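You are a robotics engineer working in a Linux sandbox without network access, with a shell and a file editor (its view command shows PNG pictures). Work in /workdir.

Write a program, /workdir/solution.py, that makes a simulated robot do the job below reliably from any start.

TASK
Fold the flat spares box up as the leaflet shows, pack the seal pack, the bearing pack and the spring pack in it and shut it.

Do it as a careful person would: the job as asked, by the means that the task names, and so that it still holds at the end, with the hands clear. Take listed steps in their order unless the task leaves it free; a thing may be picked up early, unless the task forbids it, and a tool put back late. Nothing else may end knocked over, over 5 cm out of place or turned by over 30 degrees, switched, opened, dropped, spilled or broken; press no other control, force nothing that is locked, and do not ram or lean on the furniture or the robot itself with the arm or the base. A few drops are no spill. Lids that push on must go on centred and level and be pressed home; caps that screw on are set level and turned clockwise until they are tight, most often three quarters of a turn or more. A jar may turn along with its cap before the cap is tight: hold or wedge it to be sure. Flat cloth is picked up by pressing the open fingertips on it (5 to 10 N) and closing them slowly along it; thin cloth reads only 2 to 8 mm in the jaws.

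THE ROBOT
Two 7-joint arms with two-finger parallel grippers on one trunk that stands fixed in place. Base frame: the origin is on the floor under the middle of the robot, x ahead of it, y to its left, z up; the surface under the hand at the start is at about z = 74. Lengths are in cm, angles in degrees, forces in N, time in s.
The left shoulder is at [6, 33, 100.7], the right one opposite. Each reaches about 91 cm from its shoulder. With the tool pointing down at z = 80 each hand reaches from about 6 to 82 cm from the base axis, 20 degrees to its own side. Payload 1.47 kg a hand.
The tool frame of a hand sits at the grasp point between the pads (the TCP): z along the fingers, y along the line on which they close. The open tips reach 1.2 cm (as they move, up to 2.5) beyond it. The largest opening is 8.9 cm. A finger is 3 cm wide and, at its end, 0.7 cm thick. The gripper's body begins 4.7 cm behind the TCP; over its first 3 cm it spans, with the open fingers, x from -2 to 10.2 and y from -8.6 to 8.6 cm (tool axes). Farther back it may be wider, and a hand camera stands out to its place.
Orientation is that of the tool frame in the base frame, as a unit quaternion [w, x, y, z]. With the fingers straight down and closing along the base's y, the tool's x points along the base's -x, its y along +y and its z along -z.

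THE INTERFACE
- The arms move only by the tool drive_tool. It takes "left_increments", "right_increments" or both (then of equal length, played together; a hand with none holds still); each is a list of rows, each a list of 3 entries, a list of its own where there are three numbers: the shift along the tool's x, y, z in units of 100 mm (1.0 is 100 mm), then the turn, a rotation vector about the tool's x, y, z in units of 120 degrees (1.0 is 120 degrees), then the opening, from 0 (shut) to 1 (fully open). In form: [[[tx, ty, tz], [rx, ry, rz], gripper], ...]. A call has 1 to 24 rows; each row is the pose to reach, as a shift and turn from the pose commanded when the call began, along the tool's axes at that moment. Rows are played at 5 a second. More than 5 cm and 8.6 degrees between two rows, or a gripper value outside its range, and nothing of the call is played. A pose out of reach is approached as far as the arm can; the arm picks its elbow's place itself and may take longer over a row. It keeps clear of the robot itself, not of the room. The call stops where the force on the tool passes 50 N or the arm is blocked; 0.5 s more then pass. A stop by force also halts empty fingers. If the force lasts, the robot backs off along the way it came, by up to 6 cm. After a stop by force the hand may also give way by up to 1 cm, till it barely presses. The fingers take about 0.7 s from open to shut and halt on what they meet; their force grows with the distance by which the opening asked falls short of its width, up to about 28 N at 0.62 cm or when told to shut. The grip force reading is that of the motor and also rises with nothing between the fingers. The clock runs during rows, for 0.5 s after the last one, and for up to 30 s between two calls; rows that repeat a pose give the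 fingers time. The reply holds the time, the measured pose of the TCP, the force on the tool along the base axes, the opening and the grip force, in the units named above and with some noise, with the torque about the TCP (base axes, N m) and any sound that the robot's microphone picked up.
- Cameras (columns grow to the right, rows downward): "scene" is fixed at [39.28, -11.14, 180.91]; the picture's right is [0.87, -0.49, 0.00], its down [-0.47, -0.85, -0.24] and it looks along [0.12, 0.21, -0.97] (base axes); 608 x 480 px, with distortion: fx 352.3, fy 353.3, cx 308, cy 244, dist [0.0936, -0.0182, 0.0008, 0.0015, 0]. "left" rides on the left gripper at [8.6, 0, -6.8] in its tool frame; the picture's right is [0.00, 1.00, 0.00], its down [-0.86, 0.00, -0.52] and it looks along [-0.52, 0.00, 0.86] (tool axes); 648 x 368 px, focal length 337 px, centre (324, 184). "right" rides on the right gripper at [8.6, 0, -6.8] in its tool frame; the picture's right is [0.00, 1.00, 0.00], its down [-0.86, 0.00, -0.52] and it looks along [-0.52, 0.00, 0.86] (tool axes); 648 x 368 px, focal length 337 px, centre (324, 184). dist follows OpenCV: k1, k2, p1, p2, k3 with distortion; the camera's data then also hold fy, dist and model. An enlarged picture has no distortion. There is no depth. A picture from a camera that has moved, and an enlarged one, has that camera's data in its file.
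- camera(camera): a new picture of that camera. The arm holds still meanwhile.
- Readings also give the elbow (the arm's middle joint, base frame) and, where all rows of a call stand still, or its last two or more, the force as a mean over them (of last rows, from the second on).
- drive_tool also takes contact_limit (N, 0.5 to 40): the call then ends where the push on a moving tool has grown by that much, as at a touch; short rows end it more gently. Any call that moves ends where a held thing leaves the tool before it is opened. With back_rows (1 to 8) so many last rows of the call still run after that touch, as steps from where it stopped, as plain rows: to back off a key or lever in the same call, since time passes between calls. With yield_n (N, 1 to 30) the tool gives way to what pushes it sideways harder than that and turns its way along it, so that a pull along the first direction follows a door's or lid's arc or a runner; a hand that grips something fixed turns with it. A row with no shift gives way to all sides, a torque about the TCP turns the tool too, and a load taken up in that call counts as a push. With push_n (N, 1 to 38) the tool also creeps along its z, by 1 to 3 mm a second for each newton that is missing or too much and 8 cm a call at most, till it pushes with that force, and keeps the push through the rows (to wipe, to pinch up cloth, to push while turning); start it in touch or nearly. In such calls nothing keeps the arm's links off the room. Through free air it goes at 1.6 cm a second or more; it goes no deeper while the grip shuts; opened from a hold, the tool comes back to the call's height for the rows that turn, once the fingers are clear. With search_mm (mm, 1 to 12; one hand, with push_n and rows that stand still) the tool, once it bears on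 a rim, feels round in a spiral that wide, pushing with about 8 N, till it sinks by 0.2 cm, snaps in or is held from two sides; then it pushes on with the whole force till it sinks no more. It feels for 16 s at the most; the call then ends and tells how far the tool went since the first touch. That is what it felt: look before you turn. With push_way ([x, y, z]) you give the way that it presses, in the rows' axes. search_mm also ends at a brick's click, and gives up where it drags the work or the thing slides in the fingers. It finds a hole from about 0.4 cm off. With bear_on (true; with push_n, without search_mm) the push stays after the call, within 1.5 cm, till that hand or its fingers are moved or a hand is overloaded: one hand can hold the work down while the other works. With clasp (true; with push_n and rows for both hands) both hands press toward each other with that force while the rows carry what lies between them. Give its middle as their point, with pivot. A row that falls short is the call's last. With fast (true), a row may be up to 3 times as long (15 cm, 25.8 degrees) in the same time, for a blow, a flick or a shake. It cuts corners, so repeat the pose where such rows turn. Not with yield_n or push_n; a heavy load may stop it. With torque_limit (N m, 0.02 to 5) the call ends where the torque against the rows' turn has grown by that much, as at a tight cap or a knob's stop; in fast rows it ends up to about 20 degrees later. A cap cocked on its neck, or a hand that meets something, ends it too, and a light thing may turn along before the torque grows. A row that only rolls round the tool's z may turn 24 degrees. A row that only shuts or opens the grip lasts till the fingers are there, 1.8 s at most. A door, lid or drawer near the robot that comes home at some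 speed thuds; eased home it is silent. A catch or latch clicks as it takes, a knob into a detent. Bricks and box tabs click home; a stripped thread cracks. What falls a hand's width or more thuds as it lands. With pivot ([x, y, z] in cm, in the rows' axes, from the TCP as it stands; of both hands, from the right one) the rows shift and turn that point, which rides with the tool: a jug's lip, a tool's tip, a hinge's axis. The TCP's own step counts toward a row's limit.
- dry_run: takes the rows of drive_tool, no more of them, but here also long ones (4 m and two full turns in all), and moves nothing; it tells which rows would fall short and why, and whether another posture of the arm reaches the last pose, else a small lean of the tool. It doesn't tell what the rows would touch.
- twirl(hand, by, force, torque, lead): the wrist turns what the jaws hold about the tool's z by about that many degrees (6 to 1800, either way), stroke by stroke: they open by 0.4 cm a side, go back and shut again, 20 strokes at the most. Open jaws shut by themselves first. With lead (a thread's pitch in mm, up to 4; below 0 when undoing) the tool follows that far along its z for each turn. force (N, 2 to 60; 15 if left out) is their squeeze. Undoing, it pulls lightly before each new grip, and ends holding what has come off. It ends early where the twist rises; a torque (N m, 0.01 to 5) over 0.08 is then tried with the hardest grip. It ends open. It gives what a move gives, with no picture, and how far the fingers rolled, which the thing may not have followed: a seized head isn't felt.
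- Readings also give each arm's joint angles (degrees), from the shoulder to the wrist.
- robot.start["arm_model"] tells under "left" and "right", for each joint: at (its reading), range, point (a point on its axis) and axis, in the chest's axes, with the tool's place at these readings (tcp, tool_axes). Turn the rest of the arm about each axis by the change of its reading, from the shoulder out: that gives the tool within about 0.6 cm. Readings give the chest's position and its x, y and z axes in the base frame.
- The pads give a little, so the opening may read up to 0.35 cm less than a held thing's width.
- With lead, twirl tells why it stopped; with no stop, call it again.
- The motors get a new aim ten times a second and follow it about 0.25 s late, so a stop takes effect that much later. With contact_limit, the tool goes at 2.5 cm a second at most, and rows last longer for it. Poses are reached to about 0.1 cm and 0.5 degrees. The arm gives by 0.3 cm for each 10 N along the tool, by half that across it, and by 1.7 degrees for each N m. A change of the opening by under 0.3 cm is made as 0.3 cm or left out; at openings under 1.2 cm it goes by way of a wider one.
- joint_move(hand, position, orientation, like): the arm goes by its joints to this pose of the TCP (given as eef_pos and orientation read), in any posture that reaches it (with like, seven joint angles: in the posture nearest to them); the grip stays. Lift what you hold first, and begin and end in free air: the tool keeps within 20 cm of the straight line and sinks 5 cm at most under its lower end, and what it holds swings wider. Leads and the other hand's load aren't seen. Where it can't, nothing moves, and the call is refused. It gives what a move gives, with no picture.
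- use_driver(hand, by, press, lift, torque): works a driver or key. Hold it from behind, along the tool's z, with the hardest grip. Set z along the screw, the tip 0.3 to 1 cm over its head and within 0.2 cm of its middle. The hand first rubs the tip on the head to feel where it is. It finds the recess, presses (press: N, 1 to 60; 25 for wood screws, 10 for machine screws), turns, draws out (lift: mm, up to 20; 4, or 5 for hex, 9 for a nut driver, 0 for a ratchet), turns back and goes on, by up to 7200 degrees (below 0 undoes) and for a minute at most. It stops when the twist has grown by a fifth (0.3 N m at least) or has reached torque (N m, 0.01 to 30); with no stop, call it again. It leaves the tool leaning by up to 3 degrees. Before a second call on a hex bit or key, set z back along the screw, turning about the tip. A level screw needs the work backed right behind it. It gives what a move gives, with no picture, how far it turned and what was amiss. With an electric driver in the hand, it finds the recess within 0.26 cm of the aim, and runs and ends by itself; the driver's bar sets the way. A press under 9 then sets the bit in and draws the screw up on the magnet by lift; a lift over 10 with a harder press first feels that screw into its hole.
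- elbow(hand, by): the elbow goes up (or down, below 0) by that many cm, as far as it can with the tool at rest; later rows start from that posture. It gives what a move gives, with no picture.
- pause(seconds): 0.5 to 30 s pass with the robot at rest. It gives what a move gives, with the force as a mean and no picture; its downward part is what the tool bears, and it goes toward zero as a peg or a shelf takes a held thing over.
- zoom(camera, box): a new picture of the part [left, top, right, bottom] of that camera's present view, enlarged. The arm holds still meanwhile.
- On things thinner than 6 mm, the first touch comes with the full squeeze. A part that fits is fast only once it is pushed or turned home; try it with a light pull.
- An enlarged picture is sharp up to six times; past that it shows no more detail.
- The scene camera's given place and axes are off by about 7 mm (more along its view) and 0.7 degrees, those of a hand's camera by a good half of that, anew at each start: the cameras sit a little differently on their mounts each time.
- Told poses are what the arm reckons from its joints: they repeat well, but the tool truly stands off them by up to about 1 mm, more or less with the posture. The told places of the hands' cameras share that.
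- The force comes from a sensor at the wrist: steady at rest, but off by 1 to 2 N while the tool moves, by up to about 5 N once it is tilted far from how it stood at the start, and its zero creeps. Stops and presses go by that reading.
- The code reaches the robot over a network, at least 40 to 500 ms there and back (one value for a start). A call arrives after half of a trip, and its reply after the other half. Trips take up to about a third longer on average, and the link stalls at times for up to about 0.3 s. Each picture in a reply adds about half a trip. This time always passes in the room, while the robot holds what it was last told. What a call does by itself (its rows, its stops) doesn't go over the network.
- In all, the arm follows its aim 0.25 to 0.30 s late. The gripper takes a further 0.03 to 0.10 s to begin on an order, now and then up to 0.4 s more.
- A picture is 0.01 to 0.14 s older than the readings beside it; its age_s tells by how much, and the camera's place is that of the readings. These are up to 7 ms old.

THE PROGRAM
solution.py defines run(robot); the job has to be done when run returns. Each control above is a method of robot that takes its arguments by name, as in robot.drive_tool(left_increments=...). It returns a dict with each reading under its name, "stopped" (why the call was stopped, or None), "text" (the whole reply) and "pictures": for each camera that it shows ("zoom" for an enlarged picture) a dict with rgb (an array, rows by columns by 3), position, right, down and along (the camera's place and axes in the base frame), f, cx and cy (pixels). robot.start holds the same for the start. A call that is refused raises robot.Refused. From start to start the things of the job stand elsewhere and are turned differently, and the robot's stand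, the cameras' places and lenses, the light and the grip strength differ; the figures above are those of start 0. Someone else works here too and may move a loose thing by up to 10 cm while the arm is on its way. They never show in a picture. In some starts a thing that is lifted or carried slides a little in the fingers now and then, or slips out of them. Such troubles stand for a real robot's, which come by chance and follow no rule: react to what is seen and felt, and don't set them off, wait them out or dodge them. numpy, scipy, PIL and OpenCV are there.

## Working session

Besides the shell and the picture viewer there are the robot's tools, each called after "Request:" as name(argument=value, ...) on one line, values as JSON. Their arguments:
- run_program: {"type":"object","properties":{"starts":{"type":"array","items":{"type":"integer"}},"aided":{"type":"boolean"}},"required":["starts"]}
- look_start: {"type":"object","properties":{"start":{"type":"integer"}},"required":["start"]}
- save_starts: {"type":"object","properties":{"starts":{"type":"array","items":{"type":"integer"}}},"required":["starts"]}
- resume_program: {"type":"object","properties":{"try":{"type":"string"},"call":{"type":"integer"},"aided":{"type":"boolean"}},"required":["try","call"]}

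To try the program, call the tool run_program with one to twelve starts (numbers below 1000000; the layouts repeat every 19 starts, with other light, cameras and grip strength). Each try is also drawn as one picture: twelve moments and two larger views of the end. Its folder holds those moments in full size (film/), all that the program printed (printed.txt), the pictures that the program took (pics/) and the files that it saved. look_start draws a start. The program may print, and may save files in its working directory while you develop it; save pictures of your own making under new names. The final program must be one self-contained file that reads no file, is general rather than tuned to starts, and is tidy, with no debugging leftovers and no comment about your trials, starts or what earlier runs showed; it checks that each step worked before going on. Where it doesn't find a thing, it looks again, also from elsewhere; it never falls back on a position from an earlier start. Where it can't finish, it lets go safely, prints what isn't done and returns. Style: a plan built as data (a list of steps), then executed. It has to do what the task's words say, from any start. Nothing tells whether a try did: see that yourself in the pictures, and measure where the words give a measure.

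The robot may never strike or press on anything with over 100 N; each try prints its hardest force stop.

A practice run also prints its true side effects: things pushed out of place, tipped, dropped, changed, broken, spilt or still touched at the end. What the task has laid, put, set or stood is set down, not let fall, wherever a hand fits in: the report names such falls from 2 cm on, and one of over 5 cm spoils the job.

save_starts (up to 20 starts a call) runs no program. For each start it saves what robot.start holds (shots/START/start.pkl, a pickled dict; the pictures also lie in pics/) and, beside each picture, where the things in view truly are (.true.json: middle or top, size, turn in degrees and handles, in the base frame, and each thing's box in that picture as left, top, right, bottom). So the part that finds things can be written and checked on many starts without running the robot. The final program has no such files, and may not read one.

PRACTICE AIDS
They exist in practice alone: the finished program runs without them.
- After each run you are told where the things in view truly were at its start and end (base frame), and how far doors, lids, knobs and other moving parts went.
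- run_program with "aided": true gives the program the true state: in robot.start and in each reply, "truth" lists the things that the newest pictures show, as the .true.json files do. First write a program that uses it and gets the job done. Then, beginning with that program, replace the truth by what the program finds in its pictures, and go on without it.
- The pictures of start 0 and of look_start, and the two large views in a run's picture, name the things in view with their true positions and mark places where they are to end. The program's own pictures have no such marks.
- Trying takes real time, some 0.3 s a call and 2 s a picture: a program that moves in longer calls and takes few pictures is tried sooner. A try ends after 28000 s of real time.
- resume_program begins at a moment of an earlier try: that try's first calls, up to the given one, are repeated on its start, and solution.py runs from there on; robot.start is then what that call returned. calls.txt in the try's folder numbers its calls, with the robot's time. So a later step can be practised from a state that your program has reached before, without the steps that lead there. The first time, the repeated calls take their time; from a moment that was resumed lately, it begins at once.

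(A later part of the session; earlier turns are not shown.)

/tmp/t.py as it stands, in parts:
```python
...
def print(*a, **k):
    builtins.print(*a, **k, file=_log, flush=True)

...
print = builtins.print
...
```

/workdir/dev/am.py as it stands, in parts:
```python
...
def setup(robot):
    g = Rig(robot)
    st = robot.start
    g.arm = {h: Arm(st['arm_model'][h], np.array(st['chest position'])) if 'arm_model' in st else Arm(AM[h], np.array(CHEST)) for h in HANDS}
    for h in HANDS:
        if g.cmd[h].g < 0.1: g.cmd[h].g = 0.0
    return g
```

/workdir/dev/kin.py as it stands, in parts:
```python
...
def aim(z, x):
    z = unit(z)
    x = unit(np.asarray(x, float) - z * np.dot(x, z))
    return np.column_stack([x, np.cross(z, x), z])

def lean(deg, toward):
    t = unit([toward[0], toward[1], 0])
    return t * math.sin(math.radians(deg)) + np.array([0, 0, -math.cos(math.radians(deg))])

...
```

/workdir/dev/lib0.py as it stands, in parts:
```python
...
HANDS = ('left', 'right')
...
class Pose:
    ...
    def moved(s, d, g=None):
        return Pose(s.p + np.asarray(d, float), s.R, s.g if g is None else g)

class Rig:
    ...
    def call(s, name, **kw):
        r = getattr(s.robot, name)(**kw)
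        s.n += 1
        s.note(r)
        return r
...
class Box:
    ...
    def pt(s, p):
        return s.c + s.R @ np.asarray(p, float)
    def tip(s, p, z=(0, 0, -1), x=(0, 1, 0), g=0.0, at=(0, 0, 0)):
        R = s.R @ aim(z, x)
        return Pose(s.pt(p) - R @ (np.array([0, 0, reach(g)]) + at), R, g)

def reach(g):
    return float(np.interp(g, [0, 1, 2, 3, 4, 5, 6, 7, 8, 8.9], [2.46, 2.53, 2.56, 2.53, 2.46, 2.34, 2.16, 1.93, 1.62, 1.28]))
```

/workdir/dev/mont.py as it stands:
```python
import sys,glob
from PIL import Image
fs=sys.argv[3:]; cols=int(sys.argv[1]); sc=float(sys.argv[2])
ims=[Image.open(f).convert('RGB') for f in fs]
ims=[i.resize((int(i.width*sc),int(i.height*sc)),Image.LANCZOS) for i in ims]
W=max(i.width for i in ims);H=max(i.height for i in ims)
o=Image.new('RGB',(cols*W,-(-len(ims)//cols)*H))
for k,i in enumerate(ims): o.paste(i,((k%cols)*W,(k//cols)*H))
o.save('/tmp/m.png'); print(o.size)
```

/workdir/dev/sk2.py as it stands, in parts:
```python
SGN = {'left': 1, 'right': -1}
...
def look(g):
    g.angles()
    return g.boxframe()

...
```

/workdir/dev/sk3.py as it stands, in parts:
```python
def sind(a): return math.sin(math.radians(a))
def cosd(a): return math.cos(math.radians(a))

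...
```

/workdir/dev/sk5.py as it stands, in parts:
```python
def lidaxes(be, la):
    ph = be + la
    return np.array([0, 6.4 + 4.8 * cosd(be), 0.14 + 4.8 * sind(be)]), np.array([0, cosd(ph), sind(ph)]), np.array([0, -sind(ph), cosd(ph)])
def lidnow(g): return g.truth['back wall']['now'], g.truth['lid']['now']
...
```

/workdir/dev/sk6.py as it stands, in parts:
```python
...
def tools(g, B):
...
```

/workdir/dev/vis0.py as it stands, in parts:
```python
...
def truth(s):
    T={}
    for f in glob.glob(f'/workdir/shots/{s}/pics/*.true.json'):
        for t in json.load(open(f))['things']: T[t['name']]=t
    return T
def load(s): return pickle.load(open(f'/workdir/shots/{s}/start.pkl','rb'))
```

```bash
cd /workdir/dev; cat sk4.py sk5.py sk6.py; echo ------; cat e28.py; cat lg3
```

```text
def heard(g): return [l for l in g.last['text'].splitlines() if 'heard' in l]

def side_grip(B, h, th, Y=-2.0, z=1.8, gap=0, pre=0, follow=1.0, lift=0.0):
    s = SGN[h]
    T = turn([1, 0, 0], -th)
    piv = np.array([0, 6.4, 0.14])
    A = turn([1, 0, 0], -(th * follow + pre))
    c = piv + T @ (np.array([s * 10.15, Y, z + 1.2]) - piv) + [0, 0, lift]
    R = B.R @ A @ aim([0, 0, -1], [0, -1, 0])
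    return Pose(B.pt(c) - R[:, 2] * 1.26, R, gap)

def lidframe(g):
    t = g.truth['lid']; a = t['axis']
    yaw = math.degrees(math.atan2(a[1], a[0]))
    return Box(np.array(t['pivot'][:2]) - 11.2 * np.array([-sind(yaw), cosd(yaw)]), yaw)

def fold_over(g, B, h, hinge, out, L, over=170, dwell=10, pre=1.3, sign=1, side=(0, 0, 0), tilt=0):
    hinge, out = np.array([*hinge, 0.0]), np.array([*out, 0.0])
    at = np.array([-1.5 * sign, 0, 0])
    T = lambda d, z: B.tip(hinge + out * d + [0, 0, z], x=out * sign, at=at)
    def rep(tag):
        p = tipin(g, B, h, at) - hinge; F = B.R.T @ meanF(g, h)
        print(f'  {tag}: d {p@out:.2f} z {p[2]:.2f} Fout {F@out:.1f} Fz {F[2]:.1f} | holder', tipin(g, B, other(h)), B.R.T @ meanF(g, other(h)), heard(g)); g.angles()
    g.go(**{h: [rise(g, h, 9), T(L + 1.2, 9), T(L + 1.2, 1)]})
    g.go(**{h: [T(L + 0.8, -0.1)] + [T(L - pre, -0.05)] * 3}, step=0.5); rep('pre')
    way = lambda t: T((L - pre) * cosd(t), (L - pre / 2) * sind(t))
    g.go(**{h: [way(t) for t in (2, 4, 7, 10, 14, 18, 22, 22, 22)]}); rep('22')
    g.go(**{h: [way(t) for t in (28, 35, 42, 49, 56, 62, 62, 62)]}); rep('62')
    arc = lambda t, r, off=0.15: T(r * cosd(t) + off * sind(t), 0.14 + r * sind(t) - off * cosd(t))
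    g.go(**{h: [arc(55, L + 0.3, 0), T(L + 0.8, 2.0), T(L + 0.8, 0.6)]}); rep('set')
    r = L - 1.0
    T = lambda d, z: B.tip(hinge + side + out * d + [0, 0, z], z=lean(tilt, -out), x=out * sign, at=at)
    if tilt: g.go(**{h: [T(L + 0.8, 3 * sind(tilt) + 0.3), T(L - 0.5, 3 * sind(tilt) + 0.3)]})
    g.go(**{h: [T(1.2, 0.7 + 3 * sind(tilt)), T(0.3, r - 0.6), arc(100, r), arc(120, r)] + [arc(140, r)] * 3}, step=0.7); rep('140')
    g.go(**{h: [arc(155, r)] * 3}, step=0.7); rep('155')
    g.go(**{h: [arc(over, r)] * 3}, step=0.7); rep('over')
    g.go(**{h: [arc(over + 15, r)] * 3}, step=0.7); rep('more')
    g.call('pause', seconds=dwell)
    g.go(**{h: [arc(150, r), arc(130, r), arc(110, r), arc(90, r), T(1.8, r), T(1.8, 7)]}, step=1.2); rep('off')

def fold_over(g, B, h, hinge, out, L, over=185, dwell=10, load=17, side=(0, 0, 0)):
    hinge, out = np.array([*hinge, 0.0]), np.array([*out, 0.0])
    at = np.array([-1.5, 0, 0])
    T = lambda d, z: B.tip(hinge + out * d + [0, 0, z], x=out, at=at)
    def rep(tag):
        p = tipin(g, B, h, at) - hinge; F = B.R.T @ meanF(g, h)
        print(f'  {tag}: d {p@out:.2f} z {p[2]:.2f} Fout {F@out:.1f} Fz {F[2]:.1f} | holder', tipin(g, B, other(h)), B.R.T @ meanF(g, other(h)), heard(g)); g.angles()
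        return p @ out, F @ out
    g.go(**{h: [rise(g, h, 9), T(L + 1.2, 9), T(L + 1.2, 1)]})
    z0 = land(g, h, T(L + 1.0, 0.1)) + 0.1
    c = L - 0.5
    for k in range(5):
        g.go(**{h: [T(c, z0)] * 3}, step=0.5); d, F = rep('pre')
        if F > load - 2: break
        c -= min(0.8, (load - F) / 12)
    shift = d - L
    print('   shift', shift, 'c', c)
    way = lambda t: T(shift + (c - shift) * cosd(t), z0 + (c - shift) * sind(t))
    g.go(**{h: [way(t) for t in (3, 6, 10, 15, 20, 25, 30, 30, 30)]}); rep('30')
    g.go(**{h: [way(t) for t in (37, 44, 51, 58, 65, 72, 72, 72)]}); rep('72')
    hinge = hinge + out * shift
    arc = lambda t, r, off=0.15: T(r * cosd(t) + off * sind(t), 0.14 + r * sind(t) - off * cosd(t))
    g.go(**{h: [arc(60, L + 0.3, 0), T(L + 0.8, 2.0), T(L + 0.8, 0.6)]}); rep('set')
    r = L - 1.0
    hinge = hinge + side
    g.go(**{h: T(L + 0.8, 0.6)})
    g.go(**{h: [T(1.2, 0.7), T(0.3, r - 0.6), arc(100, r), arc(120, r)] + [arc(140, r)] * 3}, step=0.7); rep('140')
    g.go(**{h: [arc(155, r), arc(170, r)] + [arc(over, r)] * 3}, step=0.7); rep('over')
    g.call('pause', seconds=dwell)
    g.go(**{h: [arc(150, r), arc(130, r), arc(110, r), arc(90, r), T(1.8, r), T(1.8, 7)]}, step=1.2); rep('off')

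def move_tray(g, h, C):
    B = look(g); pre = 0
    g.go(**{h: [rise(g, h, 14), side_grip(B, h, 0, gap=3, lift=12, pre=pre), side_grip(B, h, 0, gap=3, pre=pre)]})
    g.go(**{h: [side_grip(B, h, 0, pre=pre)] * 4})
    g.go(**{h: [side_grip(B, h, 0, lift=0.2, pre=pre), side_grip(C, h, 0, lift=0.2, pre=pre)] + [side_grip(C, h, 0, pre=pre)] * 3}, step=1.5)
    g.go(**{h: [side_grip(C, h, 0, gap=2)] * 3}); g.go(**{h: side_grip(C, h, 0, gap=2, lift=12)})

def lid_tip(be, la, u=9.8):
    ph = be + la
    pt = lambda u: np.array([6.4 + 4.8 * cosd(be) + u * cosd(ph) + 0.14 * sind(ph), 0.14 + 4.8 * sind(be) + u * sind(ph) - 0.14 * cosd(ph)])
    return pt(u) if ph >= 90 else pt(11.9) - [0, 11.9 - u]

def bring_tray(g, h, C):
    for k in range(4):
        B = look(g)
        if np.linalg.norm(B.c - C.c) < 1.5 and abs(wrap(B.yaw - C.yaw)) < 4: return B
        move_tray(g, h, C)
def lidaxes(be, la):
    ph = be + la
    return np.array([0, 6.4 + 4.8 * cosd(be), 0.14 + 4.8 * sind(be)]), np.array([0, cosd(ph), sind(ph)]), np.array([0, -sind(ph), cosd(ph)])
def lidnow(g): return g.truth['back wall']['now'], g.truth['lid']['now']
def at_tip(B, p, z, x, gap, off=(0, 0, 0)):
    R = B.R @ aim(z, x)
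    return Pose(B.pt(p) - R @ (np.array([0, 0, 2.46]) + off), R, gap)
def reps(g, B, tag):
    print(f'  {tag}:', *[f"{h[0]} F{B.R.T @ meanF(g, h)} T{B.R.T @ g.last[h + '_torque']} g{g.last[h + '_finger_gap']}" for h in HANDS], heard(g)); g.angles()
def wing_pose(B, h, be, la, f, gap, back=0.0):
    o, u, d = lidaxes(be, la); s = SGN[h]
    w = np.array([s, 0, 0]) * cosd(f) + d * sind(f)
    z = -u * cosd(15) - w * sind(15)
    return at_tip(B, o + [s * 9.7, 0, 0] + u * 7.8 + w * 2.3 - z * back, z, w, gap)
def flap_pose(B, h, be, la, f, gap, rock=0.0, back=0.0, X=3):
    o, u, d = lidaxes(be, la); s = SGN[h]
    e = u * cosd(f) + d * sind(f)
    p = o + u * 11.81 + e * (1.1 + back) + [s * X, 0, 0]
    piv = np.array([0, 6.4, 0.14]); T = turn([1, 0, 0], -rock)
    return at_tip(B, piv + T @ (p - piv), -T @ e, [s, 0, 0], gap)
def ear2(g, B, h, sy, over=165, side=90, z=1.2, a0=45, dwell=12):
    s = SGN[h]
    def P(a, z, extra=0):
        d = np.array([-s * sind(a), sy * cosd(a), 0]); n = np.array([s * cosd(a), sy * sind(a), 0])
        rho = np.interp(a, [0, 90, 145], [3.3, 3.3, 4.2])
        c = np.array([s * 10.15, sy * 6.06, z]) + d * rho + n * (0.14 + 1.5 * abs(cosd(a)) + 0.9 * abs(sind(a)) + extra)
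        return B.tip(c, x=[s, 0, 0])
    g.go(**{h: [rise(g, h, 7), P(a0, 7), P(a0, z)]})
    g.go(**{h: [P(a, z) for a in np.linspace(a0, over, 12)] + [P(over, z)] * 2}, step=1.2)
    reps(g, B, 'ear'); g.call('pause', seconds=dwell)
    g.go(**{h: [P(a, z) for a in np.linspace(over, 75, 6)] + [P(75, 7)]}); g.angles()

def vblock(B, h, be, la, out=0.0, back=0.0, a=2.3, U=8.3, tilt=45, gap=None):
    o, u, d = lidaxes(be, la); s = SGN[h]; X = np.array([s, 0, 0.])
    gam = 0
    z0 = -X * sind(tilt) + d * cosd(tilt); y = X * cosd(tilt) + d * sind(tilt)
    z = z0 * cosd(gam) - u * sind(gam); x = u
    gap = a * 2 ** 0.5 if gap is None else gap
    p = o + u * U + X * (9.84 - a + out) - d * 0.14 + y * gap / 2 - z0 * (back + 1.5 * sind(gam))
    R = B.R @ aim(z, x)
    return Pose(B.pt(p) - R[:, 2] * reach(gap), R, gap)

def clasp_pose(B, h, be, la, out=0.0, gap=4.5, U=8.0, D=0.3, yaw=0):
    o, u, d = lidaxes(be, la); s = SGN[h]; X = np.array([s, 0, 0.])
    R = B.R @ aim(-X * cosd(yaw) - u * sind(yaw), -d)
    return Pose(B.pt(o + u * U + d * D + X * (9.84 + out)) - R[:, 2] * reach(gap), R, gap)

def pin_pose(B, h, be, la, out=0.0, U=8.8, deep=2.5, psi=None):
    o, u, d = lidaxes(be, la); s = SGN[h]; X = np.array([s, 0, 0.])
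    psi = np.interp(be + la, [62, 160], [58, 20]) if psi is None else psi
    z = d * cosd(psi) - u * sind(psi)
    return B.tip(o + u * U + z * deep + X * (9.84 + 1.5 + out), z=z, x=X)

def corner_pose(B, h, be, la, wx, f, back=0.0, psi=12, dw=1.9, uw=8.0, Xf=7.3):
    o, u, d = lidaxes(be, la); s = SGN[h]; X = np.array([s, 0, 0.])
    z = d * cosd(psi) - u * sind(psi); v = u * cosd(psi) + d * sind(psi)
    Pw = o + X * wx + u * uw + d * dw
    H = o + u * 11.81 + (u * sind(f) - d * cosd(f)) * 0.14; e = u * cosd(f) + d * sind(f)
    r = ((Pw - H) @ z) / (e @ z)
    Pf = H + e * r + X * Xf
    c = unit(Pf - Pw); gap = np.linalg.norm(Pf - Pw)
    w = np.cross(c, z); w = w * np.sign(w @ X)
    R = B.R @ aim(z, w)
    return Pose(B.pt((Pf + Pw) / 2 + w * 1.5 - z * back) - R[:, 2] * reach(gap), R, gap)

def pack_in(g, h, name, to, yaw_to):
    for k in range(4):
        g.angles(); t = g.truth[name]; w = t['size'][0]
        if np.linalg.norm(np.array(t['centre'][:2]) - to[:2]) < 2: return
        a = t['yaw'] + 90
        a = wrap(2 * (a - SGN[h] * 30)) / 2 + SGN[h] * 30
        P = lambda c, z, a, gap: Pose([c[0], c[1], 74 + z + 2.45], aim([0, 0, -1], heading(a)), gap)
        c = t['centre']
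        hop(g, h, P(c, 22, a, w + 2.5))
        g.go(**{h: [P(c, 3, a, w + 2.5)]}); g.call('pause', seconds=1); f0 = meanF(g, h)
        g.go(**{h: [P(c, 0.35, a, w + 2.5)]})
        g.go(**{h: [P(c, 0.35, a, w - 0.3)] * 3}); w -= 0.3
        g.go(**{h: [P(c, 3, a, w)]}); g.call('pause', seconds=1); print(name, 'weight', meanF(g, h) - f0)
        r = g.go(**{h: [P(c, 9, a, w), P(to, 9, yaw_to, w), P(to, 1.3, yaw_to, w), P(to, 0.63, yaw_to, w)]})
        if r['stopped']:
            g.go(**{h: g.cmd[h].moved([0, 0, 12])}); g.go(**{h: P((50, 30 * SGN[h]), 22, a, w)}); continue
        g.go(**{h: [P(to, 0.63, yaw_to, w + 1.0)] * 3 + [P(to, 12, yaw_to, w + 1.0), P((52, 28 * SGN[h]), 20, a, w)]})

def tools(g, B):
    def rep(t):
        print(f'  {t}:', *[f"{h[0]} F{(B.R.T @ meanF(g, h)).round(1)}" for h in HANDS], heard(g)); g.angles()
    def go(**k):
        for _ in range(3):
            r = g.go(**k)
            if not (r['stopped'] and 'left the tool' in r['stopped']): break
            k = {a: (v[-1:] * 3 if a in HANDS and isinstance(v, list) else v) for a, v in k.items()}
        assert not r['stopped'] and 'out of reach' not in r['text']
    return rep, go
------
def run(robot):
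    g = setup(robot)
    B = look(g)
    rep, go = tools(g, B)
    K = lambda up: B.tip([-1, -6.5, 5.07 + up], z=lean(20, [0, 1, 0]), x=[0, -1, 0])
    go(right=[B.tip([-18, -6, 14], x=[-1, -1, 0]), K(6), K(0.3)]); bear(g, 'right', 8, rows=6); rep('held')
    T = lambda Y, z, ln: B.tip([3.5, Y, z], z=lean(ln, [0, -1, 0]), x=[1, 0, 0])
    go(left=[B.tip([20, 20, 20], x=[1, 0, 0]), T(20, 17, 45), T(17, 10.5, 45)])
    for a in ((12.5, 11.5, 45), (9.5, 12.8, 38), (6, 13.8, 25), (2, 14.5, 10), (-1.6, 14.5, 0)):
        go(left=[T(*a)] * 3, step=1.5); rep(a)
    go(right=[K(3), K(3).moved(B.R @ [-18, -2, 2])]); rep('released')
    V = lambda h, *a, **k: corner_pose(B, h, *a, **{**dict(psi=3, dw=2.5), **k})
    go(right=[V('right', 83, 43, 13, 60, back=4).moved(B.R @ [-5, 0, 0]), V('right', 83, 43, 13, 60, back=3)]); rep('near'); print(g.last['right_joint angles'])
    go(right=[V('right', 83, 43, 13, 63)] * 3, step=1); rep('right on')
    go(left=[g.cmd['left'].moved([0, 0, 3])] * 3, step=1); rep('left off')
    go(left=[V('left', 83, 43, 13, 60, back=6), V('left', 83, 43, 13, 60, back=3)]); print(g.last['left_joint angles'])
    go(left=[V('left', 83, 43, 13, 63)] * 3, step=1); rep('left on')
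    g.call('pause', seconds=0.5); print('calls', g.n)
    for a in ((83, 43, 11.3, 62), (83, 43, 10.5, 60), (83, 43, 9.8, 60), (83, 43, 9.4, 60), (83, 43, 9.1, 60), (92, 38, 9.1, 60), (94, 42, 9.1, 60), (94, 49, 9.1, 60), (94, 56, 9.1, 62)):
        go(**{h: [V(h, *a)] * 3 for h in HANDS}, step=0.7); rep(a)
    g.call('camera', camera='left'); g.call('pause', seconds=0.5); print('calls', g.n)
    go(**{h: [V(h, 94, 56, 10.4, 62)] * 3 for h in HANDS}, step=0.4); rep('unclamped')
    go(**{h: [V(h, 94, 56, 10.4, 62, back=2)] * 3 for h in HANDS}, step=0.3); rep('back')
    go(**{h: [V(h, 94, 56, 10.4, 62, back=5)] * 3 for h in HANDS}, step=0.5); rep('back')
    g.call('pause', seconds=10); rep('later')
    g.call('pause', seconds=0.5); print('calls', g.n)
#!/bin/bash
/workdir/dev/lg2 | sed -E 's/(rbe|lbe): [0-9.]+,? ?//g' | grep -v hop | awk '/^ t /{sub(/^ t [0-9.]+ /,""); printf "%s | %s\n", p, $0; p=""; next}{if(p!="")print p; p=$0}END{print p}' | sed 's/ \[\] |/ |/'
```

```bash
cd /workdir; ls runs | tail -8; ls runs/045_start16 runs/045_start16/film; ls pics start0/pics; cat runs/045_start16/printed.txt | head -30; cat shots/16/pics/000_scene.true.json | python3 -c "
import json,sys
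for t in json.load(sys.stdin): print(t)" | cut -c1-420
```

```text
038_start16
039_start16
040_start16
041_start16
042_start16
043_start16
044_start16
045_start16
runs/045_start16:
calls.txt
film
film.png
log.txt
pics
printed.txt
solution.py

runs/045_start16/film:
00_535s.png
01_542s.png
02_551s.png
03_555s.png
04_562s.png
05_571s.png
06_574s.png
07_580s.png
08_584s.png
09_587s.png
10_595s.png
11_607s.png
pics:

start0/pics:
000_left.json
000_left.png
000_right.json
000_right.png
000_scene.json
000_scene.png
time_s
things
```

```bash
cd /workdir/dev; cat e10.py e11.py e13.py e14.py e23.py e27.py
```

```text
def run(robot):
    g = setup(robot)
    hop(g, 'left', W.tip([45, 35, 25], x=heading(45)))
    hop(g, 'right', W.tip([45, -35, 25], x=heading(-45)))
    g.angles()
    move_pack(g, 'right', 'bearing pack', (55, -32), 0)
    g.angles()
    move_pack(g, 'right', 'spring pack', (45, -34), 0)
    drag(g, (54.5, 0), 90)
    g.go(**{h: W.tip([50, 25 * SGN[h], 14], x=heading(90 * SGN[h])) for h in HANDS})
    g.angles(); g.call('pause', seconds=0.5); print('calls', g.n)
def run(robot):
    g = setup(robot)
    drag(g, (51.5, -6), 90)
    B = look(g)
    hold(g, B, 'right', -3, 0); B = look(g)
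    fold_side(g, B, 'left', over=143, dwell=15)
    free(g, 'right')
    B = look(g)
    hold(g, B, 'left', 3, 0); B = look(g)
    fold_side(g, B, 'right', over=143, dwell=15)
    print('calls', g.n)
    B = look(g)
    fold_ear(g, B, 'right', -1, over=153)
    fold_ear(g, B, 'right', 1, over=153)
    free(g, 'left')
    B = look(g)
    hold(g, B, 'right', -2.5, 0, n=15); B = look(g)
    fold_ear(g, B, 'left', -1, over=153)
    fold_ear(g, B, 'left', 1, over=153)
    free(g, 'right')
    g.go(**{h: W.tip([52, -6 + 18 * SGN[h], 12], x=heading(90 * SGN[h])) for h in HANDS})
    g.call('pause', seconds=0.5); print('calls', g.n)
    B = look(g)
    hold_back(g, B, 'left', 0, 4.5); B = look(g)
    h = 'right'
    T, rep = front_up(g, B, h, X=0)
    g.go(**{h: [T(5.0, 5.8)] * 3}, step=0.6); rep('a'); g.angles()
    g.go(**{h: [T(3, 6.3)] * 3}, step=0.6); rep('b'); g.angles()
    g.go(**{h: [T(0.1, 6.3)] * 3}, step=0.6); rep('c'); g.angles()
    g.call('camera', camera=h)
    g.go(**{h: [T(-0.5, 6.3)] * 3}, step=0.8); rep('more'); g.angles()
    g.go(**{h: [T(2, 7), T(7, 7.5), T(8, 10)]}, step=1.5); g.angles()
    g.call('camera', camera=h)
    g.call('pause', seconds=0.5); print('calls', g.n)
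def run(robot):
    g = setup(robot)
    free(g, 'left')
    B = look(g); hold_at(g, B, 'left', 3, 4.2)
    B = look(g); h = 'right'; s = -1; X = -2.5
    def T(Y, z, gap, tilt=0):
        return B.tip([X, Y, z], z=lean(tilt, [0, 1, 0]), x=[s, 0, 0], g=gap, at=(0, -s * (gap / 2 + 0.28), 0))
    def YZ(psi, r):
        return (-6.3 + 0.64 * sind(min(psi, 90)) + r * sind(psi) - 0.44 * cosd(psi), 4.93 + 0.64 * cosd(min(psi, 90)) + r * cosd(psi) + 0.14 * sind(psi))
    P = lambda psi, gap=0, r=3.7, tilt=0: T(*YZ(psi, r), gap, tilt)
    _, _, rep0 = roller(g, B, h)
    def rep(t): rep0(t); print('      holder', B.R.T @ meanF(g, 'left'))
    g.go(**{h: [T(-15, 10, 0), T(-15, 5.8, 0)]})
    g.go(**{h: [T(-6.43 - 8.6 * cosd(t) - 0.5, 8.6 * sind(t), 0) for t in (48, 56, 64, 72, 80, 88)] + [P(0), P(15)] + [P(30)] * 3}, step=1); rep(30); g.angles()
    for a in (60, 88):
        g.go(**{h: [P(a - 20), P(a - 10)] + [P(a)] * 3}, step=1); rep(a); g.angles()
    g.go(**{h: [P(88 + gap, gap, 3.7 - gap * 0.05, -gap * 1.2) for gap in np.arange(1.3, 5.4, 0.4)] + [P(94, 5.4, 3.4, -6)] * 2}); rep('open'); g.angles()
    def Q(psi):
        Y, z = YZ(psi, 3.4)
        back = np.interp(psi, [110, 130], [-8.0, -6.65])
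        return T(Y, z, Y - 0.28 - back, np.interp(psi, [94, 110], [-6, 0]))
    g.go(**{h: [Q(a) for a in (100, 107, 114, 121, 128, 130, 130)]}, step=1); rep(130); g.angles()
    J = lambda gap, z: B.tip([X, -6.62 + gap / 2, z], x=[-1, 0, 0], g=gap)
    g.go(**{h: [J(3.6, z) for z in (2.2, 1.7, 1.2, 0.8, 0.5, 0.5, 0.5)]}); rep('down'); g.angles()
    g.go(**{h: [J(gap, 0.6) for gap in (3.2, 2.8, 2.4, 2.0, 1.6)] + [J(1.4, 0.6).moved([0,0,0], g=0)] * 3}); rep('hard'); g.angles()
    for k in range(1, 6):
        q = J(1.4, 0.6).moved(B.R @ [0, -0.5 * k, 0.04 * k], g=0)
        g.go(**{h: [q] * 4}); rep(k); g.angles(); print({k: v for k, v in g.last.items() if not k.startswith(('left', 'right', 'chest', 'text', 'truth'))})
        if g.last[h + '_finger_gap'] < 1.1: break
    print(g.last['text'])
    q = J(0.9, 0.6)
    g.go(**{h: [q.moved([0, 0, 0], g=0)] * 3}); rep('back'); g.angles()
    g.call('camera', camera=h)
    g.go(**{h: [q.moved([0, 0, 0], g=3)] * 3}); g.go(**{h: [q.moved([0, 0, 9], g=3)]}); rep('free'); g.angles()
    g.call('camera', camera=h)
    g.call('pause', seconds=0.5); print('calls', g.n)
def run(robot):
    g = setup(robot)
    B = look(g); h = 'right'; s = -1
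    T = lambda X, z: B.tip([X, -6.1, z], x=[-1, 0, 0])
    def rep(tag):
        p = tipin(g, B, h); F = B.R.T @ meanF(g, h)
        print(f'  {tag}: {p} F {F}', [l for l in g.last['text'].splitlines() if 'sound' in l or 'click' in l or 'heard' in l])
    g.go(**{h: [T(-4, 8), T(-4, 6)]})
    for z in (5.2, 4.9, 4.6, 4.3, 4.0, 3.6, 3.2):
        g.go(**{h: [T(-4, z)] * 3}); rep(z); g.angles()
    g.go(**{h: [T(-4, 8)] * 3}); rep('off'); g.angles()
    g.go(**{h: B.tip([-4, 2, 12], z=lean(25, [0, -1, 0]), x=[-0.3, 1, 0])} ) if False else None
    g.call('camera', camera='left')
    g.call('camera', camera='right')
    g.call('pause', seconds=0.5); print('calls', g.n)
def run(robot):
    g = setup(robot)
    B = look(g)
    ear2(g, B, 'right', 1)
    free(g, 'left', 9); g.go(left=B.tip([16, 4, 10], x=[1, 0, 0]))
    B = look(g); hold(g, B, 'right', -2.5, 0, n=15); B = look(g)
    ear2(g, B, 'left', 1)
    free(g, 'right')
    g.go(left=W.tip([42, 16, 12], x=heading(90)))
    B = look(g); h = 'right'
    k = dict(pre=0, Y=-2.5)
    g.go(right=[rise(g, h, 9), side_grip(B, h, 0, gap=3, lift=7, **k), side_grip(B, h, 0, gap=3, **k)])
    g.go(right=[side_grip(B, h, 0, **k)] * 4)
    C = Box((54, -4), 90)
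    g.go(right=[side_grip(B, h, 0, lift=0.2, **k), side_grip(C, h, 0, lift=0.2, **k)] + [side_grip(C, h, 0, **k)] * 3, step=1.5); reps(g, C, 'moved')
    g.call('pause', seconds=0.5); print('calls', g.n)
    B = look(g)
    def T(be, la, U, ln, off=0.0):
        o, u, d = lidaxes(be, la)
        z = np.array([0, -sind(ln), -cosd(ln)]); n = np.array([0, -cosd(ln), sind(ln)])
        p = o + u * U - d * 0.14 + (z * 2.5 - n * (1.1 + off) if U > 15 else -n * 0.55)
        return B.tip([4, p[1], p[2]], z=z, x=[1, 0, 0])
    q = T(0, 0, 15.7, 25, 1.5)
    g.go(left=[q.moved([0, 0, 10]), q])
    for seg in (((0, 0), (2, 1.5), (4, 3), (7, 5)), ((11, 8), (16, 12), (22, 16)), ((28, 21), (34, 26), (40, 30))):
        g.go(left=[T(*a, 15.7, 25) for a in seg + seg[-1:] * 2], step=1.5); reps(g, B, seg[-1])
    for a in ((50, 35, 12, 35), (62, 33, 8.5, 45), (72, 25, 5, 50), (82, 15, 1.5, 50), (91, 10, -0.7, 50), (94, 10, -0.7, 50)):
        g.go(left=[T(*a)] * 3, step=1.5); reps(g, B, a)
    g.call('pause', seconds=15)
    g.go(left=[T(*a) for a in ((80, 15, 1.5, 50), (66, 20, 6, 50), (54, 16, 12, 40), (50, 14, 17, 25, 2))], step=2); reps(g, B, 'rest')
    g.go(right=[side_grip(B, h, 0, gap=2, **k)] * 3); g.go(right=side_grip(B, h, 0, gap=2, lift=8, **k)); reps(g, B, 'free')
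    g.go(**{h: B.tip([SGN[h] * 19, 14, 24], x=[SGN[h], 0, 0]) for h in HANDS})
    g.call('pause', seconds=0.5); print('calls', g.n)
    B = look(g); be, la = lidnow(g)
    g.go(**{h: [wing_pose(B, h, be, la, 0, 5, 7), wing_pose(B, h, be, la, 0, 5)] for h in HANDS})
    g.go(**{h: [wing_pose(B, h, be, la, 0, 0)] * 4 for h in HANDS}); reps(g, B, 'grip')
    for fs in ((8, 16, 24, 32, 40), (48, 56, 64, 72, 80, 88)):
        g.go(**{h: [wing_pose(B, h, be, la, f, 0) for f in fs + fs[-1:] * 2] for h in HANDS}); reps(g, B, fs[-1])
    g.call('pause', seconds=10)
    g.go(**{h: [wing_pose(B, h, be, la, f, 0) for f in (80, 72, 64, 56, 50)] for h in HANDS})
    g.go(**{h: [wing_pose(B, h, be, la, 50, 2)] * 3 for h in HANDS})
    g.go(**{h: wing_pose(B, h, be, la, 50, 2, 10) for h in HANDS}); reps(g, B, 'wings')
    g.go(**{h: B.tip([SGN[h] * 20, 12, 24], x=[SGN[h], 0, 0]) for h in HANDS})
    g.call('pause', seconds=0.5); print('calls', g.n)
def run(robot):
    g = setup(robot)
    B = look(g); be, la = lidnow(g); h = 'left'
    def rep(t):
        print(f'  {t}:', *[f"{h[0]} F{(B.R.T @ meanF(g, h)).round(1)}" for h in HANDS], heard(g)); g.angles()
    def go(**k):
        r = g.go(**k)
        assert not r['stopped'] and 'out of reach' not in r['text']
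    F = lambda f, gap=0, back=0: flap_pose(B, h, be, la, f, gap, 0, back)
    go(left=[F(0, 5, 6), F(0, 5)]); go(left=[F(0)] * 4); rep('grip')
    for fs in ((10, 20, 30, 40), (50, 60, 70, 80), (90, 98)):
        go(left=[F(f) for f in fs + fs[-1:] * 2]); rep(fs[-1])
    g.call('pause', seconds=10)
    go(left=[F(f) for f in (85, 70, 58, 58)]); go(left=[F(58, 2)] * 3); go(left=F(58, 2, 6)); rep('off')
    go(left=B.tip([24, 4, 22], x=[1, 0, 0]))
    B = look(g)
    pack_in(g, 'left', 'seal pack', B.pt([5.4, 0.6, 0]), 0)
    pack_in(g, 'right', 'bearing pack', B.pt([0.2, 0.6, 0]), -90)
    pack_in(g, 'right', 'spring pack', B.pt([-5.8, 0.6, 0]), 0)
    g.call('pause', seconds=0.5); print('calls', g.n)
    close(g)

def close(g):
    B = look(g); be, la = lidnow(g)
    def rep(t):
        print(f'  {t}:', *[f"{h[0]} F{(B.R.T @ meanF(g, h)).round(1)}" for h in HANDS], heard(g)); g.angles()
    def go(**k):
        r = g.go(**k)
        assert not r['stopped'] and 'out of reach' not in r['text']
    K = lambda up: B.tip([-1, -6.5, 5.07 + up], z=lean(20, [0, 1, 0]), x=[0, -1, 0])
    go(right=[B.tip([-18, -6, 14], x=[-1, -1, 0]), K(6), K(0.3)]); bear(g, 'right', 8, rows=6); rep('held')
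    T = lambda Y, z, ln: B.tip([3.5, Y, z], z=lean(ln, [0, -1, 0]), x=[1, 0, 0])
    go(left=[B.tip([20, 20, 20], x=[1, 0, 0]), T(19, 18, 35), T(18, 12.3, 35)])
    for a in ((14, 12.5, 35), (10, 13.5, 30), (6, 14.2, 20), (2, 14.5, 10), (-1.6, 14.5, 0)):
        go(left=[T(*a)] * 3, step=1.5); rep(a)
    go(right=[K(3), K(3).moved(B.R @ [-18, -2, 2])]); rep('released')
    V = lambda h, *a, **k: corner_pose(B, h, *a, **k)
    go(right=[V('right', 88, 38, 12.2, 60, back=4).moved(B.R @ [-5, 0, 0]), V('right', 88, 38, 12.2, 60, back=3)]); rep('near'); print(g.last['right_joint angles'])
    go(right=[V('right', 88, 38, 12.2, 66)] * 3, step=1); rep('right on')
    go(left=[g.cmd['left'].moved([0, 0, 3])] * 3, step=1); rep('left off')
    go(left=[V('left', 88, 38, 12.2, 60, back=6), V('left', 88, 38, 12.2, 60, back=3)]); print(g.last['left_joint angles'])
    go(left=[V('left', 88, 38, 12.2, 66)] * 3, step=1); rep('left on')
    g.call('pause', seconds=0.5); print('calls', g.n)
    for a in ((88, 38, 11.0, 68), (88, 38, 10.3, 72), (88, 38, 9.7, 75), (88, 38, 9.4, 75), (91, 40, 9.3, 75), (93, 44, 9.3, 75), (93, 50, 9.3, 75), (93, 57, 9.3, 80), (93, 63, 9.3, 90)):
        go(**{h: [V(h, *a)] * 3 for h in HANDS}, step=0.7); rep(a)
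    g.call('camera', camera='left'); g.call('pause', seconds=0.5); print('calls', g.n)
```

```bash
cd /workdir; python3 - <<'E'
import json
d=json.load(open('shots/16/pics/000_scene.true.json'))
for t in d['things']: print(json.dumps(t)[:400])
E
python3 dev/mont.py 4 0.6 runs/045_start16/film/*.png
```

```text
{"name": "flat spares box", "centre": [51.6, 16.2, 74.1], "size": [20.3, 12.8, 0.3], "yaw": 82.0, "tilt": 0, "foot_top_z": [74.0, 74.3], "box": [242, 195, 327, 257]}
{"name": "seal pack", "centre": [42.5, 41.0, 74.9], "size": [4.6, 7.0, 1.8], "yaw": -66.0, "tilt": 0, "foot_top_z": [74.0, 75.8], "box": [232, 309, 240, 314]}
{"name": "flat spares box inside", "top": [51.5, 16.2, 74.3], "size": [17.6, 9.1], "yaw": 82.0}
{"name": "bearing pack", "centre": [46.4, -3.4, 74.9], "size": [4.8, 4.8, 1.8], "yaw": 140.0, "tilt": 0, "foot_top_z": [74.0, 75.8], "box": [337, 187, 356, 207]}
{"name": "spring pack", "centre": [44.4, -21.2, 74.9], "size": [4.0, 7.5, 1.8], "yaw": -146.0, "tilt": 0, "foot_top_z": [74.0, 75.8], "box": [386, 155, 403, 172]}
{"name": "flat spares box left side", "centre": [50.0, 3.7, 74.1], "moves": "turns", "axis": [-0.99, 0.13, 0.0], "pivot": [50.3, 6.1, 74.1], "now": 0.0, "shut_open": [90.0, 0.0], "box": [300, 185, 340, 228]}
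{"name": "flat spares box left back ear", "centre": [41.3, 4.9, 74.1], "handles": [[39.4, 6.1, 74.1]], "moves": "turns", "axis": [0.13, 0.99, 0.0], "pivot": [43.9, 4.5, 74.1], "now": 0.0, "shut_open": [90.0, 0.0], "box": [327, 219, 349, 243]}
{"name": "flat spares box left front ear", "centre": [58.9, 2.6, 74.1], "handles": [[61.3, 3.2, 74.1]], "moves": "turns", "axis": [-0.13, -0.99, 0.0], "pivot": [56.0, 2.9, 74.1], "now": -0.0, "shut_open": [90.0, 0.0], "box": [288, 171, 312, 194]}
{"name": "flat spares box left lid wing", "centre": [32.9, 7.1, 74.1], "handles": [[31.6, 5.9, 74.1]], "moves": "turns", "axis": [-0.99, 0.13, 0.0], "pivot": [33.4, 8.9, 74.1], "now": 0.0, "shut_open": [90.0, 0.0], "box": [338, 244, 369, 275]}
{"name": "flat spares box right lid wing", "centre": [35.9, 29.9, 74.1], "handles": [[35.0, 31.4, 74.1]], "moves": "turns", "axis": [0.99, -0.13, 0.0], "pivot": [35.9, 28.1, 74.1], "now": 0.0, "shut_open": [90.0, 0.0]}
{"name": "flat spares box right back ear", "centre": [44.6, 29.8, 74.1], "handles": [[42.5, 29.6, 74.1]], "moves": "turns", "axis": [0.13, 0.99, 0.0], "pivot": [47.3, 29.5, 74.1], "now": 0.0, "shut_open": [90.0, 0.0]}
{"name": "flat spares box lid", "centre": [34.7, 18.5, 74.1], "moves": "turns", "axis": [0.13, 0.99, 0.0], "pivot": [40.5, 17.7, 74.1], "now": -0.0, "shut_open": [90.0, 0.0], "box": [312, 244, 363, 307]}
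{"name": "flat spares box back wall", "centre": [42.9, 17.4, 74.1], "moves": "turns", "axis": [0.13, 0.99, 0.0], "pivot": [45.3, 17.0, 74.1], "now": -0.0, "shut_open": [90.0, 0.0], "box": [298, 230, 338, 260]}
{"name": "flat spares box lid flap", "centre": [26.9, 19.5, 74.1], "handles": [[25.7, 19.7, 74.1]], "moves": "turns", "axis": [0.13, 0.99, 0.0], "pivot": [28.8, 19.2, 74.1], "now": -0.0, "shut_open": [90.0, 0.0], "box": [325, 278, 368, 318]}
{"name": "flat spares box front wall", "centre": [60.4, 15.0, 74.1], "moves": "turns", "axis": [-0.13, -0.99, 0.0], "pivot": [58.0, 15.3, 74.1], "now": -0.0, "shut_open": [90.0, 0.0], "box": [231, 181, 299, 238]}
{"name": "flat spares box right side", "centre": [53.3, 28.6, 74.1], "moves": "turns", "axis": [0.99, -0.13, 0.0], "pivot": [53.0, 26.2, 74.1], "now": 0.0, "shut_open": [90.0, 0.0], "box": [228, 238, 256, 278]}
(1536, 720)
```

View /workdir/runs/045_start16/film.png

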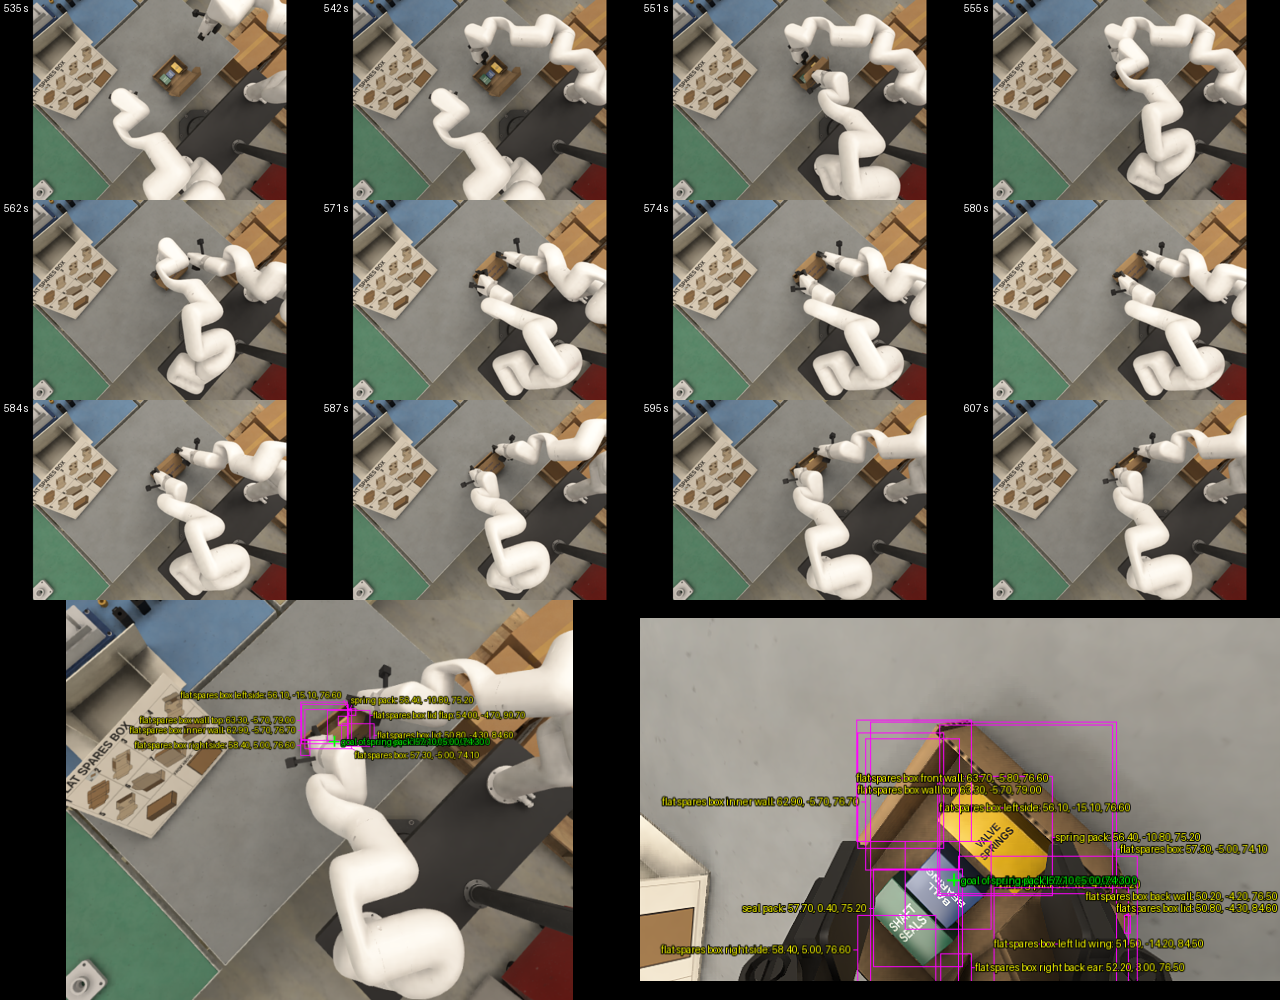

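```bash
cd /workdir/dev; cat >> sk6.py <<'E'

def pinch_pose(B, h, be, la, f, r=3.0, tilt=35, U=8.0, back=0.0, clear=0.0, wide=0.0):
    o, u, d = lidaxes(be, la); X = np.array([SGN[h], 0, 0.])
    z = -u * cosd(tilt) - X * sind(tilt); w = X * cosd(tilt) - u * sind(tilt)
    dep = r * sind(f) - 0.14 * cosd(f) + wide
    gap = dep + 0.14 + clear
    p = o + u * U + X * (9.7 + r * cosd(f) + 0.14 * sind(f)) + d * (dep - gap / 2) + w * 1.5 - z * back
    R = B.R @ aim(z, w)
    return Pose(B.pt(p) - R[:, 2] * reach(gap), R, gap)

def tuck_pose(B, al, f, r=2.2, ln=15, X=0, off=0.0, be=90):
    o, u, d = lidaxes(be, 180 - be - al)
    e = u * cosd(f) + d * sind(f); n = u * sind(f) - d * cosd(f)
    p = o + u * 11.81 + e * r + n * (0.14 + off)
    return B.tip([X, p[1], p[2]], z=lean(ln, [0, 1, 0]), x=[0, -1, 0], at=(-1.5, 0, 0))

def push_pose(B, be, la, U, ln, X=0, off=0.0):
    o, u, d = lidaxes(be, la)
    z = np.array([0, -sind(ln), -cosd(ln)]); n = np.array([0, -cosd(ln), sind(ln)])
    pts = [n * 0.55, n * 1.25 - z * 0.9, -n * 0.55, -n * 1.25 - z * 0.9]
    p = o + u * U - d * (0.14 + off + max(q @ d for q in pts))
    return B.tip([X, p[1], p[2]], z=z, x=[1, 0, 0])
E
cat > e29.py <<'E'
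def run(robot):
    g = setup(robot)
    B = look(g); be, la = lidnow(g)
    rep, go = tools(g, B)
    P = lambda h, f, **k: pinch_pose(B, h, be, la, f, **k)
    go(**{h: [B.tip([SGN[h] * 22, 12, 24], x=[SGN[h], 0, 0]), P(h, 25, clear=1, wide=0.6, back=4), P(h, 25, clear=1, wide=0.6).moved(B.R @ [SGN[h] * 1.0, 0, 0])] for h in HANDS}); rep('near')
    print(g.last['left_joint angles'], g.last['right_joint angles'])
    for fs in ((45, 60, 70, 80, 90), (100, 110, 120, 130), (140, 150, 157)):
        go(**{h: [P(h, f, clear=np.interp(f, [90, 110], [0.4, 0])) for f in fs + fs[-1:] * 3] for h in HANDS}); rep(fs[-1]); print(g.last['left_finger_gap'], g.last['right_finger_gap'], g.cmd['left'].g)
    g.call('pause', seconds=10)
    go(**{h: [P(h, f) for f in (140, 125, 110)] + [P(h, f, clear=0.6) for f in (95, 80, 65)] + [P(h, 65, clear=0.6, back=6)] for h in HANDS}); rep('off')
    go(**{h: B.tip([SGN[h] * 22, 8, 22], x=[SGN[h], 0, 0]) for h in HANDS}); rep('clear')
    g.call('pause', seconds=0.5); print('calls', g.n)
E
cat mk.sh lg2; ./mk.sh lib0.py kin.py am.py sk2.py sk3.py sk4.py sk5.py sk6.py e29.py
```

```text
#!/bin/bash
cd /workdir/dev; cat "$@" > ../solution.py
#!/bin/bash
/workdir/dev/lg | sed -E "s/'(wt|iw|rs|ls|fw|lfe|rfe)': [0-9.]+,? ?//g; s/ +/ /g; s/'//g" | cut -c1-200
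```

Request:
resume_program(try="043_start16", call=323, aided=true)

```text
start 16: the program crashed; ended at 536 s after 1 calls; force stops 0; side effects: none; picture: runs/046_start16/film.png
truly, at the start (base frame, cm): flat spares box middle [51.6, 16.2, 74.1], turned 82.0 degrees; seal pack middle [42.5, 41.0, 74.9], turned -66.0 degrees; flat spares box inside top [51.5, 16.2, 74.3], turned 82.0 degrees; bearing pack middle [46.4, -3.4, 74.9], turned 140.0 degrees; spring pack middle [44.4, -21.2, 74.9], turned -146.0 degrees; flat spares box left side middle [50.0, 3.7, 74.1], turned to 0.0 degrees (shut 90.0, open 0.0); flat spares box left back ear middle [41.3, 4.9, 74.1], turned to 0.0 degrees (shut 90.0, open 0.0); flat spares box left front ear middle [58.9, 2.6, 74.1], turned to -0.0 degrees (shut 90.0, open 0.0); flat spares box left lid wing middle [32.9, 7.1, 74.1], turned to 0.0 degrees (shut 90.0, open 0.0); flat spares box right lid wing middle [35.9, 29.9, 74.1], turned to 0.0 degrees (shut 90.0, open 0.0); flat spares box right back ear middle [44.6, 29.8, 74.1], turned to 0.0 degrees (shut 90.0, open 0.0); flat spares box lid middle [34.7, 18.5, 74.1], turned to -0.0 degrees (shut 90.0, open 0.0); flat spares box back wall middle [42.9, 17.4, 74.1], turned to -0.0 degrees (shut 90.0, open 0.0); flat spares box lid flap middle [26.9, 19.5, 74.1], turned to -0.0 degrees (shut 90.0, open 0.0); flat spares box front wall middle [60.4, 15.0, 74.1], turned to -0.0 degrees (shut 90.0, open 0.0); flat spares box right side middle [53.3, 28.6, 74.1], turned to 0.0 degrees (shut 90.0, open 0.0)
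truly, at the end (base frame, cm): flat spares box middle [54.0, -4.1, 74.1], turned 90.0 degrees; seal pack middle [53.4, 1.3, 75.2], turned -90.0 degrees; flat spares box inside top [53.8, -4.1, 74.3], turned 90.0 degrees; bearing pack middle [53.4, -3.8, 75.2], turned 0.0 degrees; spring pack middle [53.5, -9.9, 75.2], turned -90.0 degrees; flat spares box left lid wing middle [42.0, -15.0, 83.4], turned to 49.6 degrees (shut 90.0, open 0.0); flat spares box left side middle [54.0, -14.3, 76.6], turned to 90.2 degrees (shut 90.0, open 0.0); flat spares box left back ear middle [48.3, -11.6, 76.5], turned to 98.3 degrees (shut 90.0, open 0.0); flat spares box right lid wing middle [42.0, 6.7, 83.4], turned to 50.1 degrees (shut 90.0, open 0.0); flat spares box lid flap middle [38.8, -4.1, 89.3], turned to 55.4 degrees (shut 90.0, open 0.0); flat spares box right side middle [54.0, 6.1, 76.6], turned to 88.7 degrees (shut 90.0, open 0.0); flat spares box lid middle [41.0, -4.1, 82.4], turned to 17.6 degrees (shut 90.0, open 0.0); flat spares box wall top middle [60.1, -4.1, 79.0], turned to 80.8 degrees (shut 90.0, open 0.0); flat spares box right back ear middle [48.1, 3.4, 76.6], turned to 93.5 degrees (shut 90.0, open 0.0); flat spares box inner wall middle [59.7, -4.1, 76.7], turned to 98.2 degrees (shut 90.0, open 0.0); flat spares box front wall middle [60.4, -4.1, 76.6], turned to 89.5 degrees (shut 90.0, open 0.0)
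truly, parts that move: flat spares box left side turns from 90 (shut) to 0 (open) degrees: 0 at the start, 0 to 90.2 on the way, 90.2 at the end; flat spares box left back ear turns from 90 (shut) to 0 (open) degrees: 0 at the start, 0 to 98.3 on the way, 98.3 at the end; flat spares box left front ear turns from 90 (shut) to 0 (open) degrees: -0 at the start, -0 to -0 on the way, -0 at the end; flat spares box left lid wing turns from 90 (shut) to 0 (open) degrees: 0 at the start, 0 to 49.6 on the way, 49.6 at the end; flat spares box right lid wing turns from 90 (shut) to 0 (open) degrees: 0 at the start, 0 to 50.1 on the way, 50.1 at the end; flat spares box right back ear turns from 90 (shut) to 0 (open) degrees: 0 at the start, 0 to 93.5 on the way, 93.5 at the end; flat spares box lid turns from 90 (shut) to 0 (open) degrees: -0 at the start, -0 to 17.6 on the way, 17.6 at the end; flat spares box back wall turns from 90 (shut) to 0 (open) degrees: -0 at the start, -0 to -0 on the way, -0 at the end
Traceback (most recent call last):
  File "solution.py", line 668, in run
    B = look(g); be, la = lidnow(g)
                          ~~~~~~^^^
  File "solution.py", line 554, in lidnow
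    def lidnow(g): return g.truth['back wall']['now'], g.truth['lid']['now']
                          ~~~~~~~^^^^^^^^^^^^^
KeyError: 'back wall'
```

```bash
cd /workdir; dev/lg3
```

```text
runs/046_start16 | box [54.0, -4.1, 74.1] 90.0 0 {llw: 49.6, rlw: 50.1, lf: 55.4, lid: 17.6, }
```

```bash
cd /workdir/dev; cat >> sk6.py <<'E'

def lidnow(g):
    t = g.truth['lid']
    if 'back wall' in g.truth: return g.truth['back wall']['now'], t['now']
    return math.degrees(math.asin((t['pivot'][2] - 74.14) / 4.8)), t['now']
E
./mk.sh lib0.py kin.py am.py sk2.py sk3.py sk4.py sk5.py sk6.py e29.py
```

```text
(no output)
```

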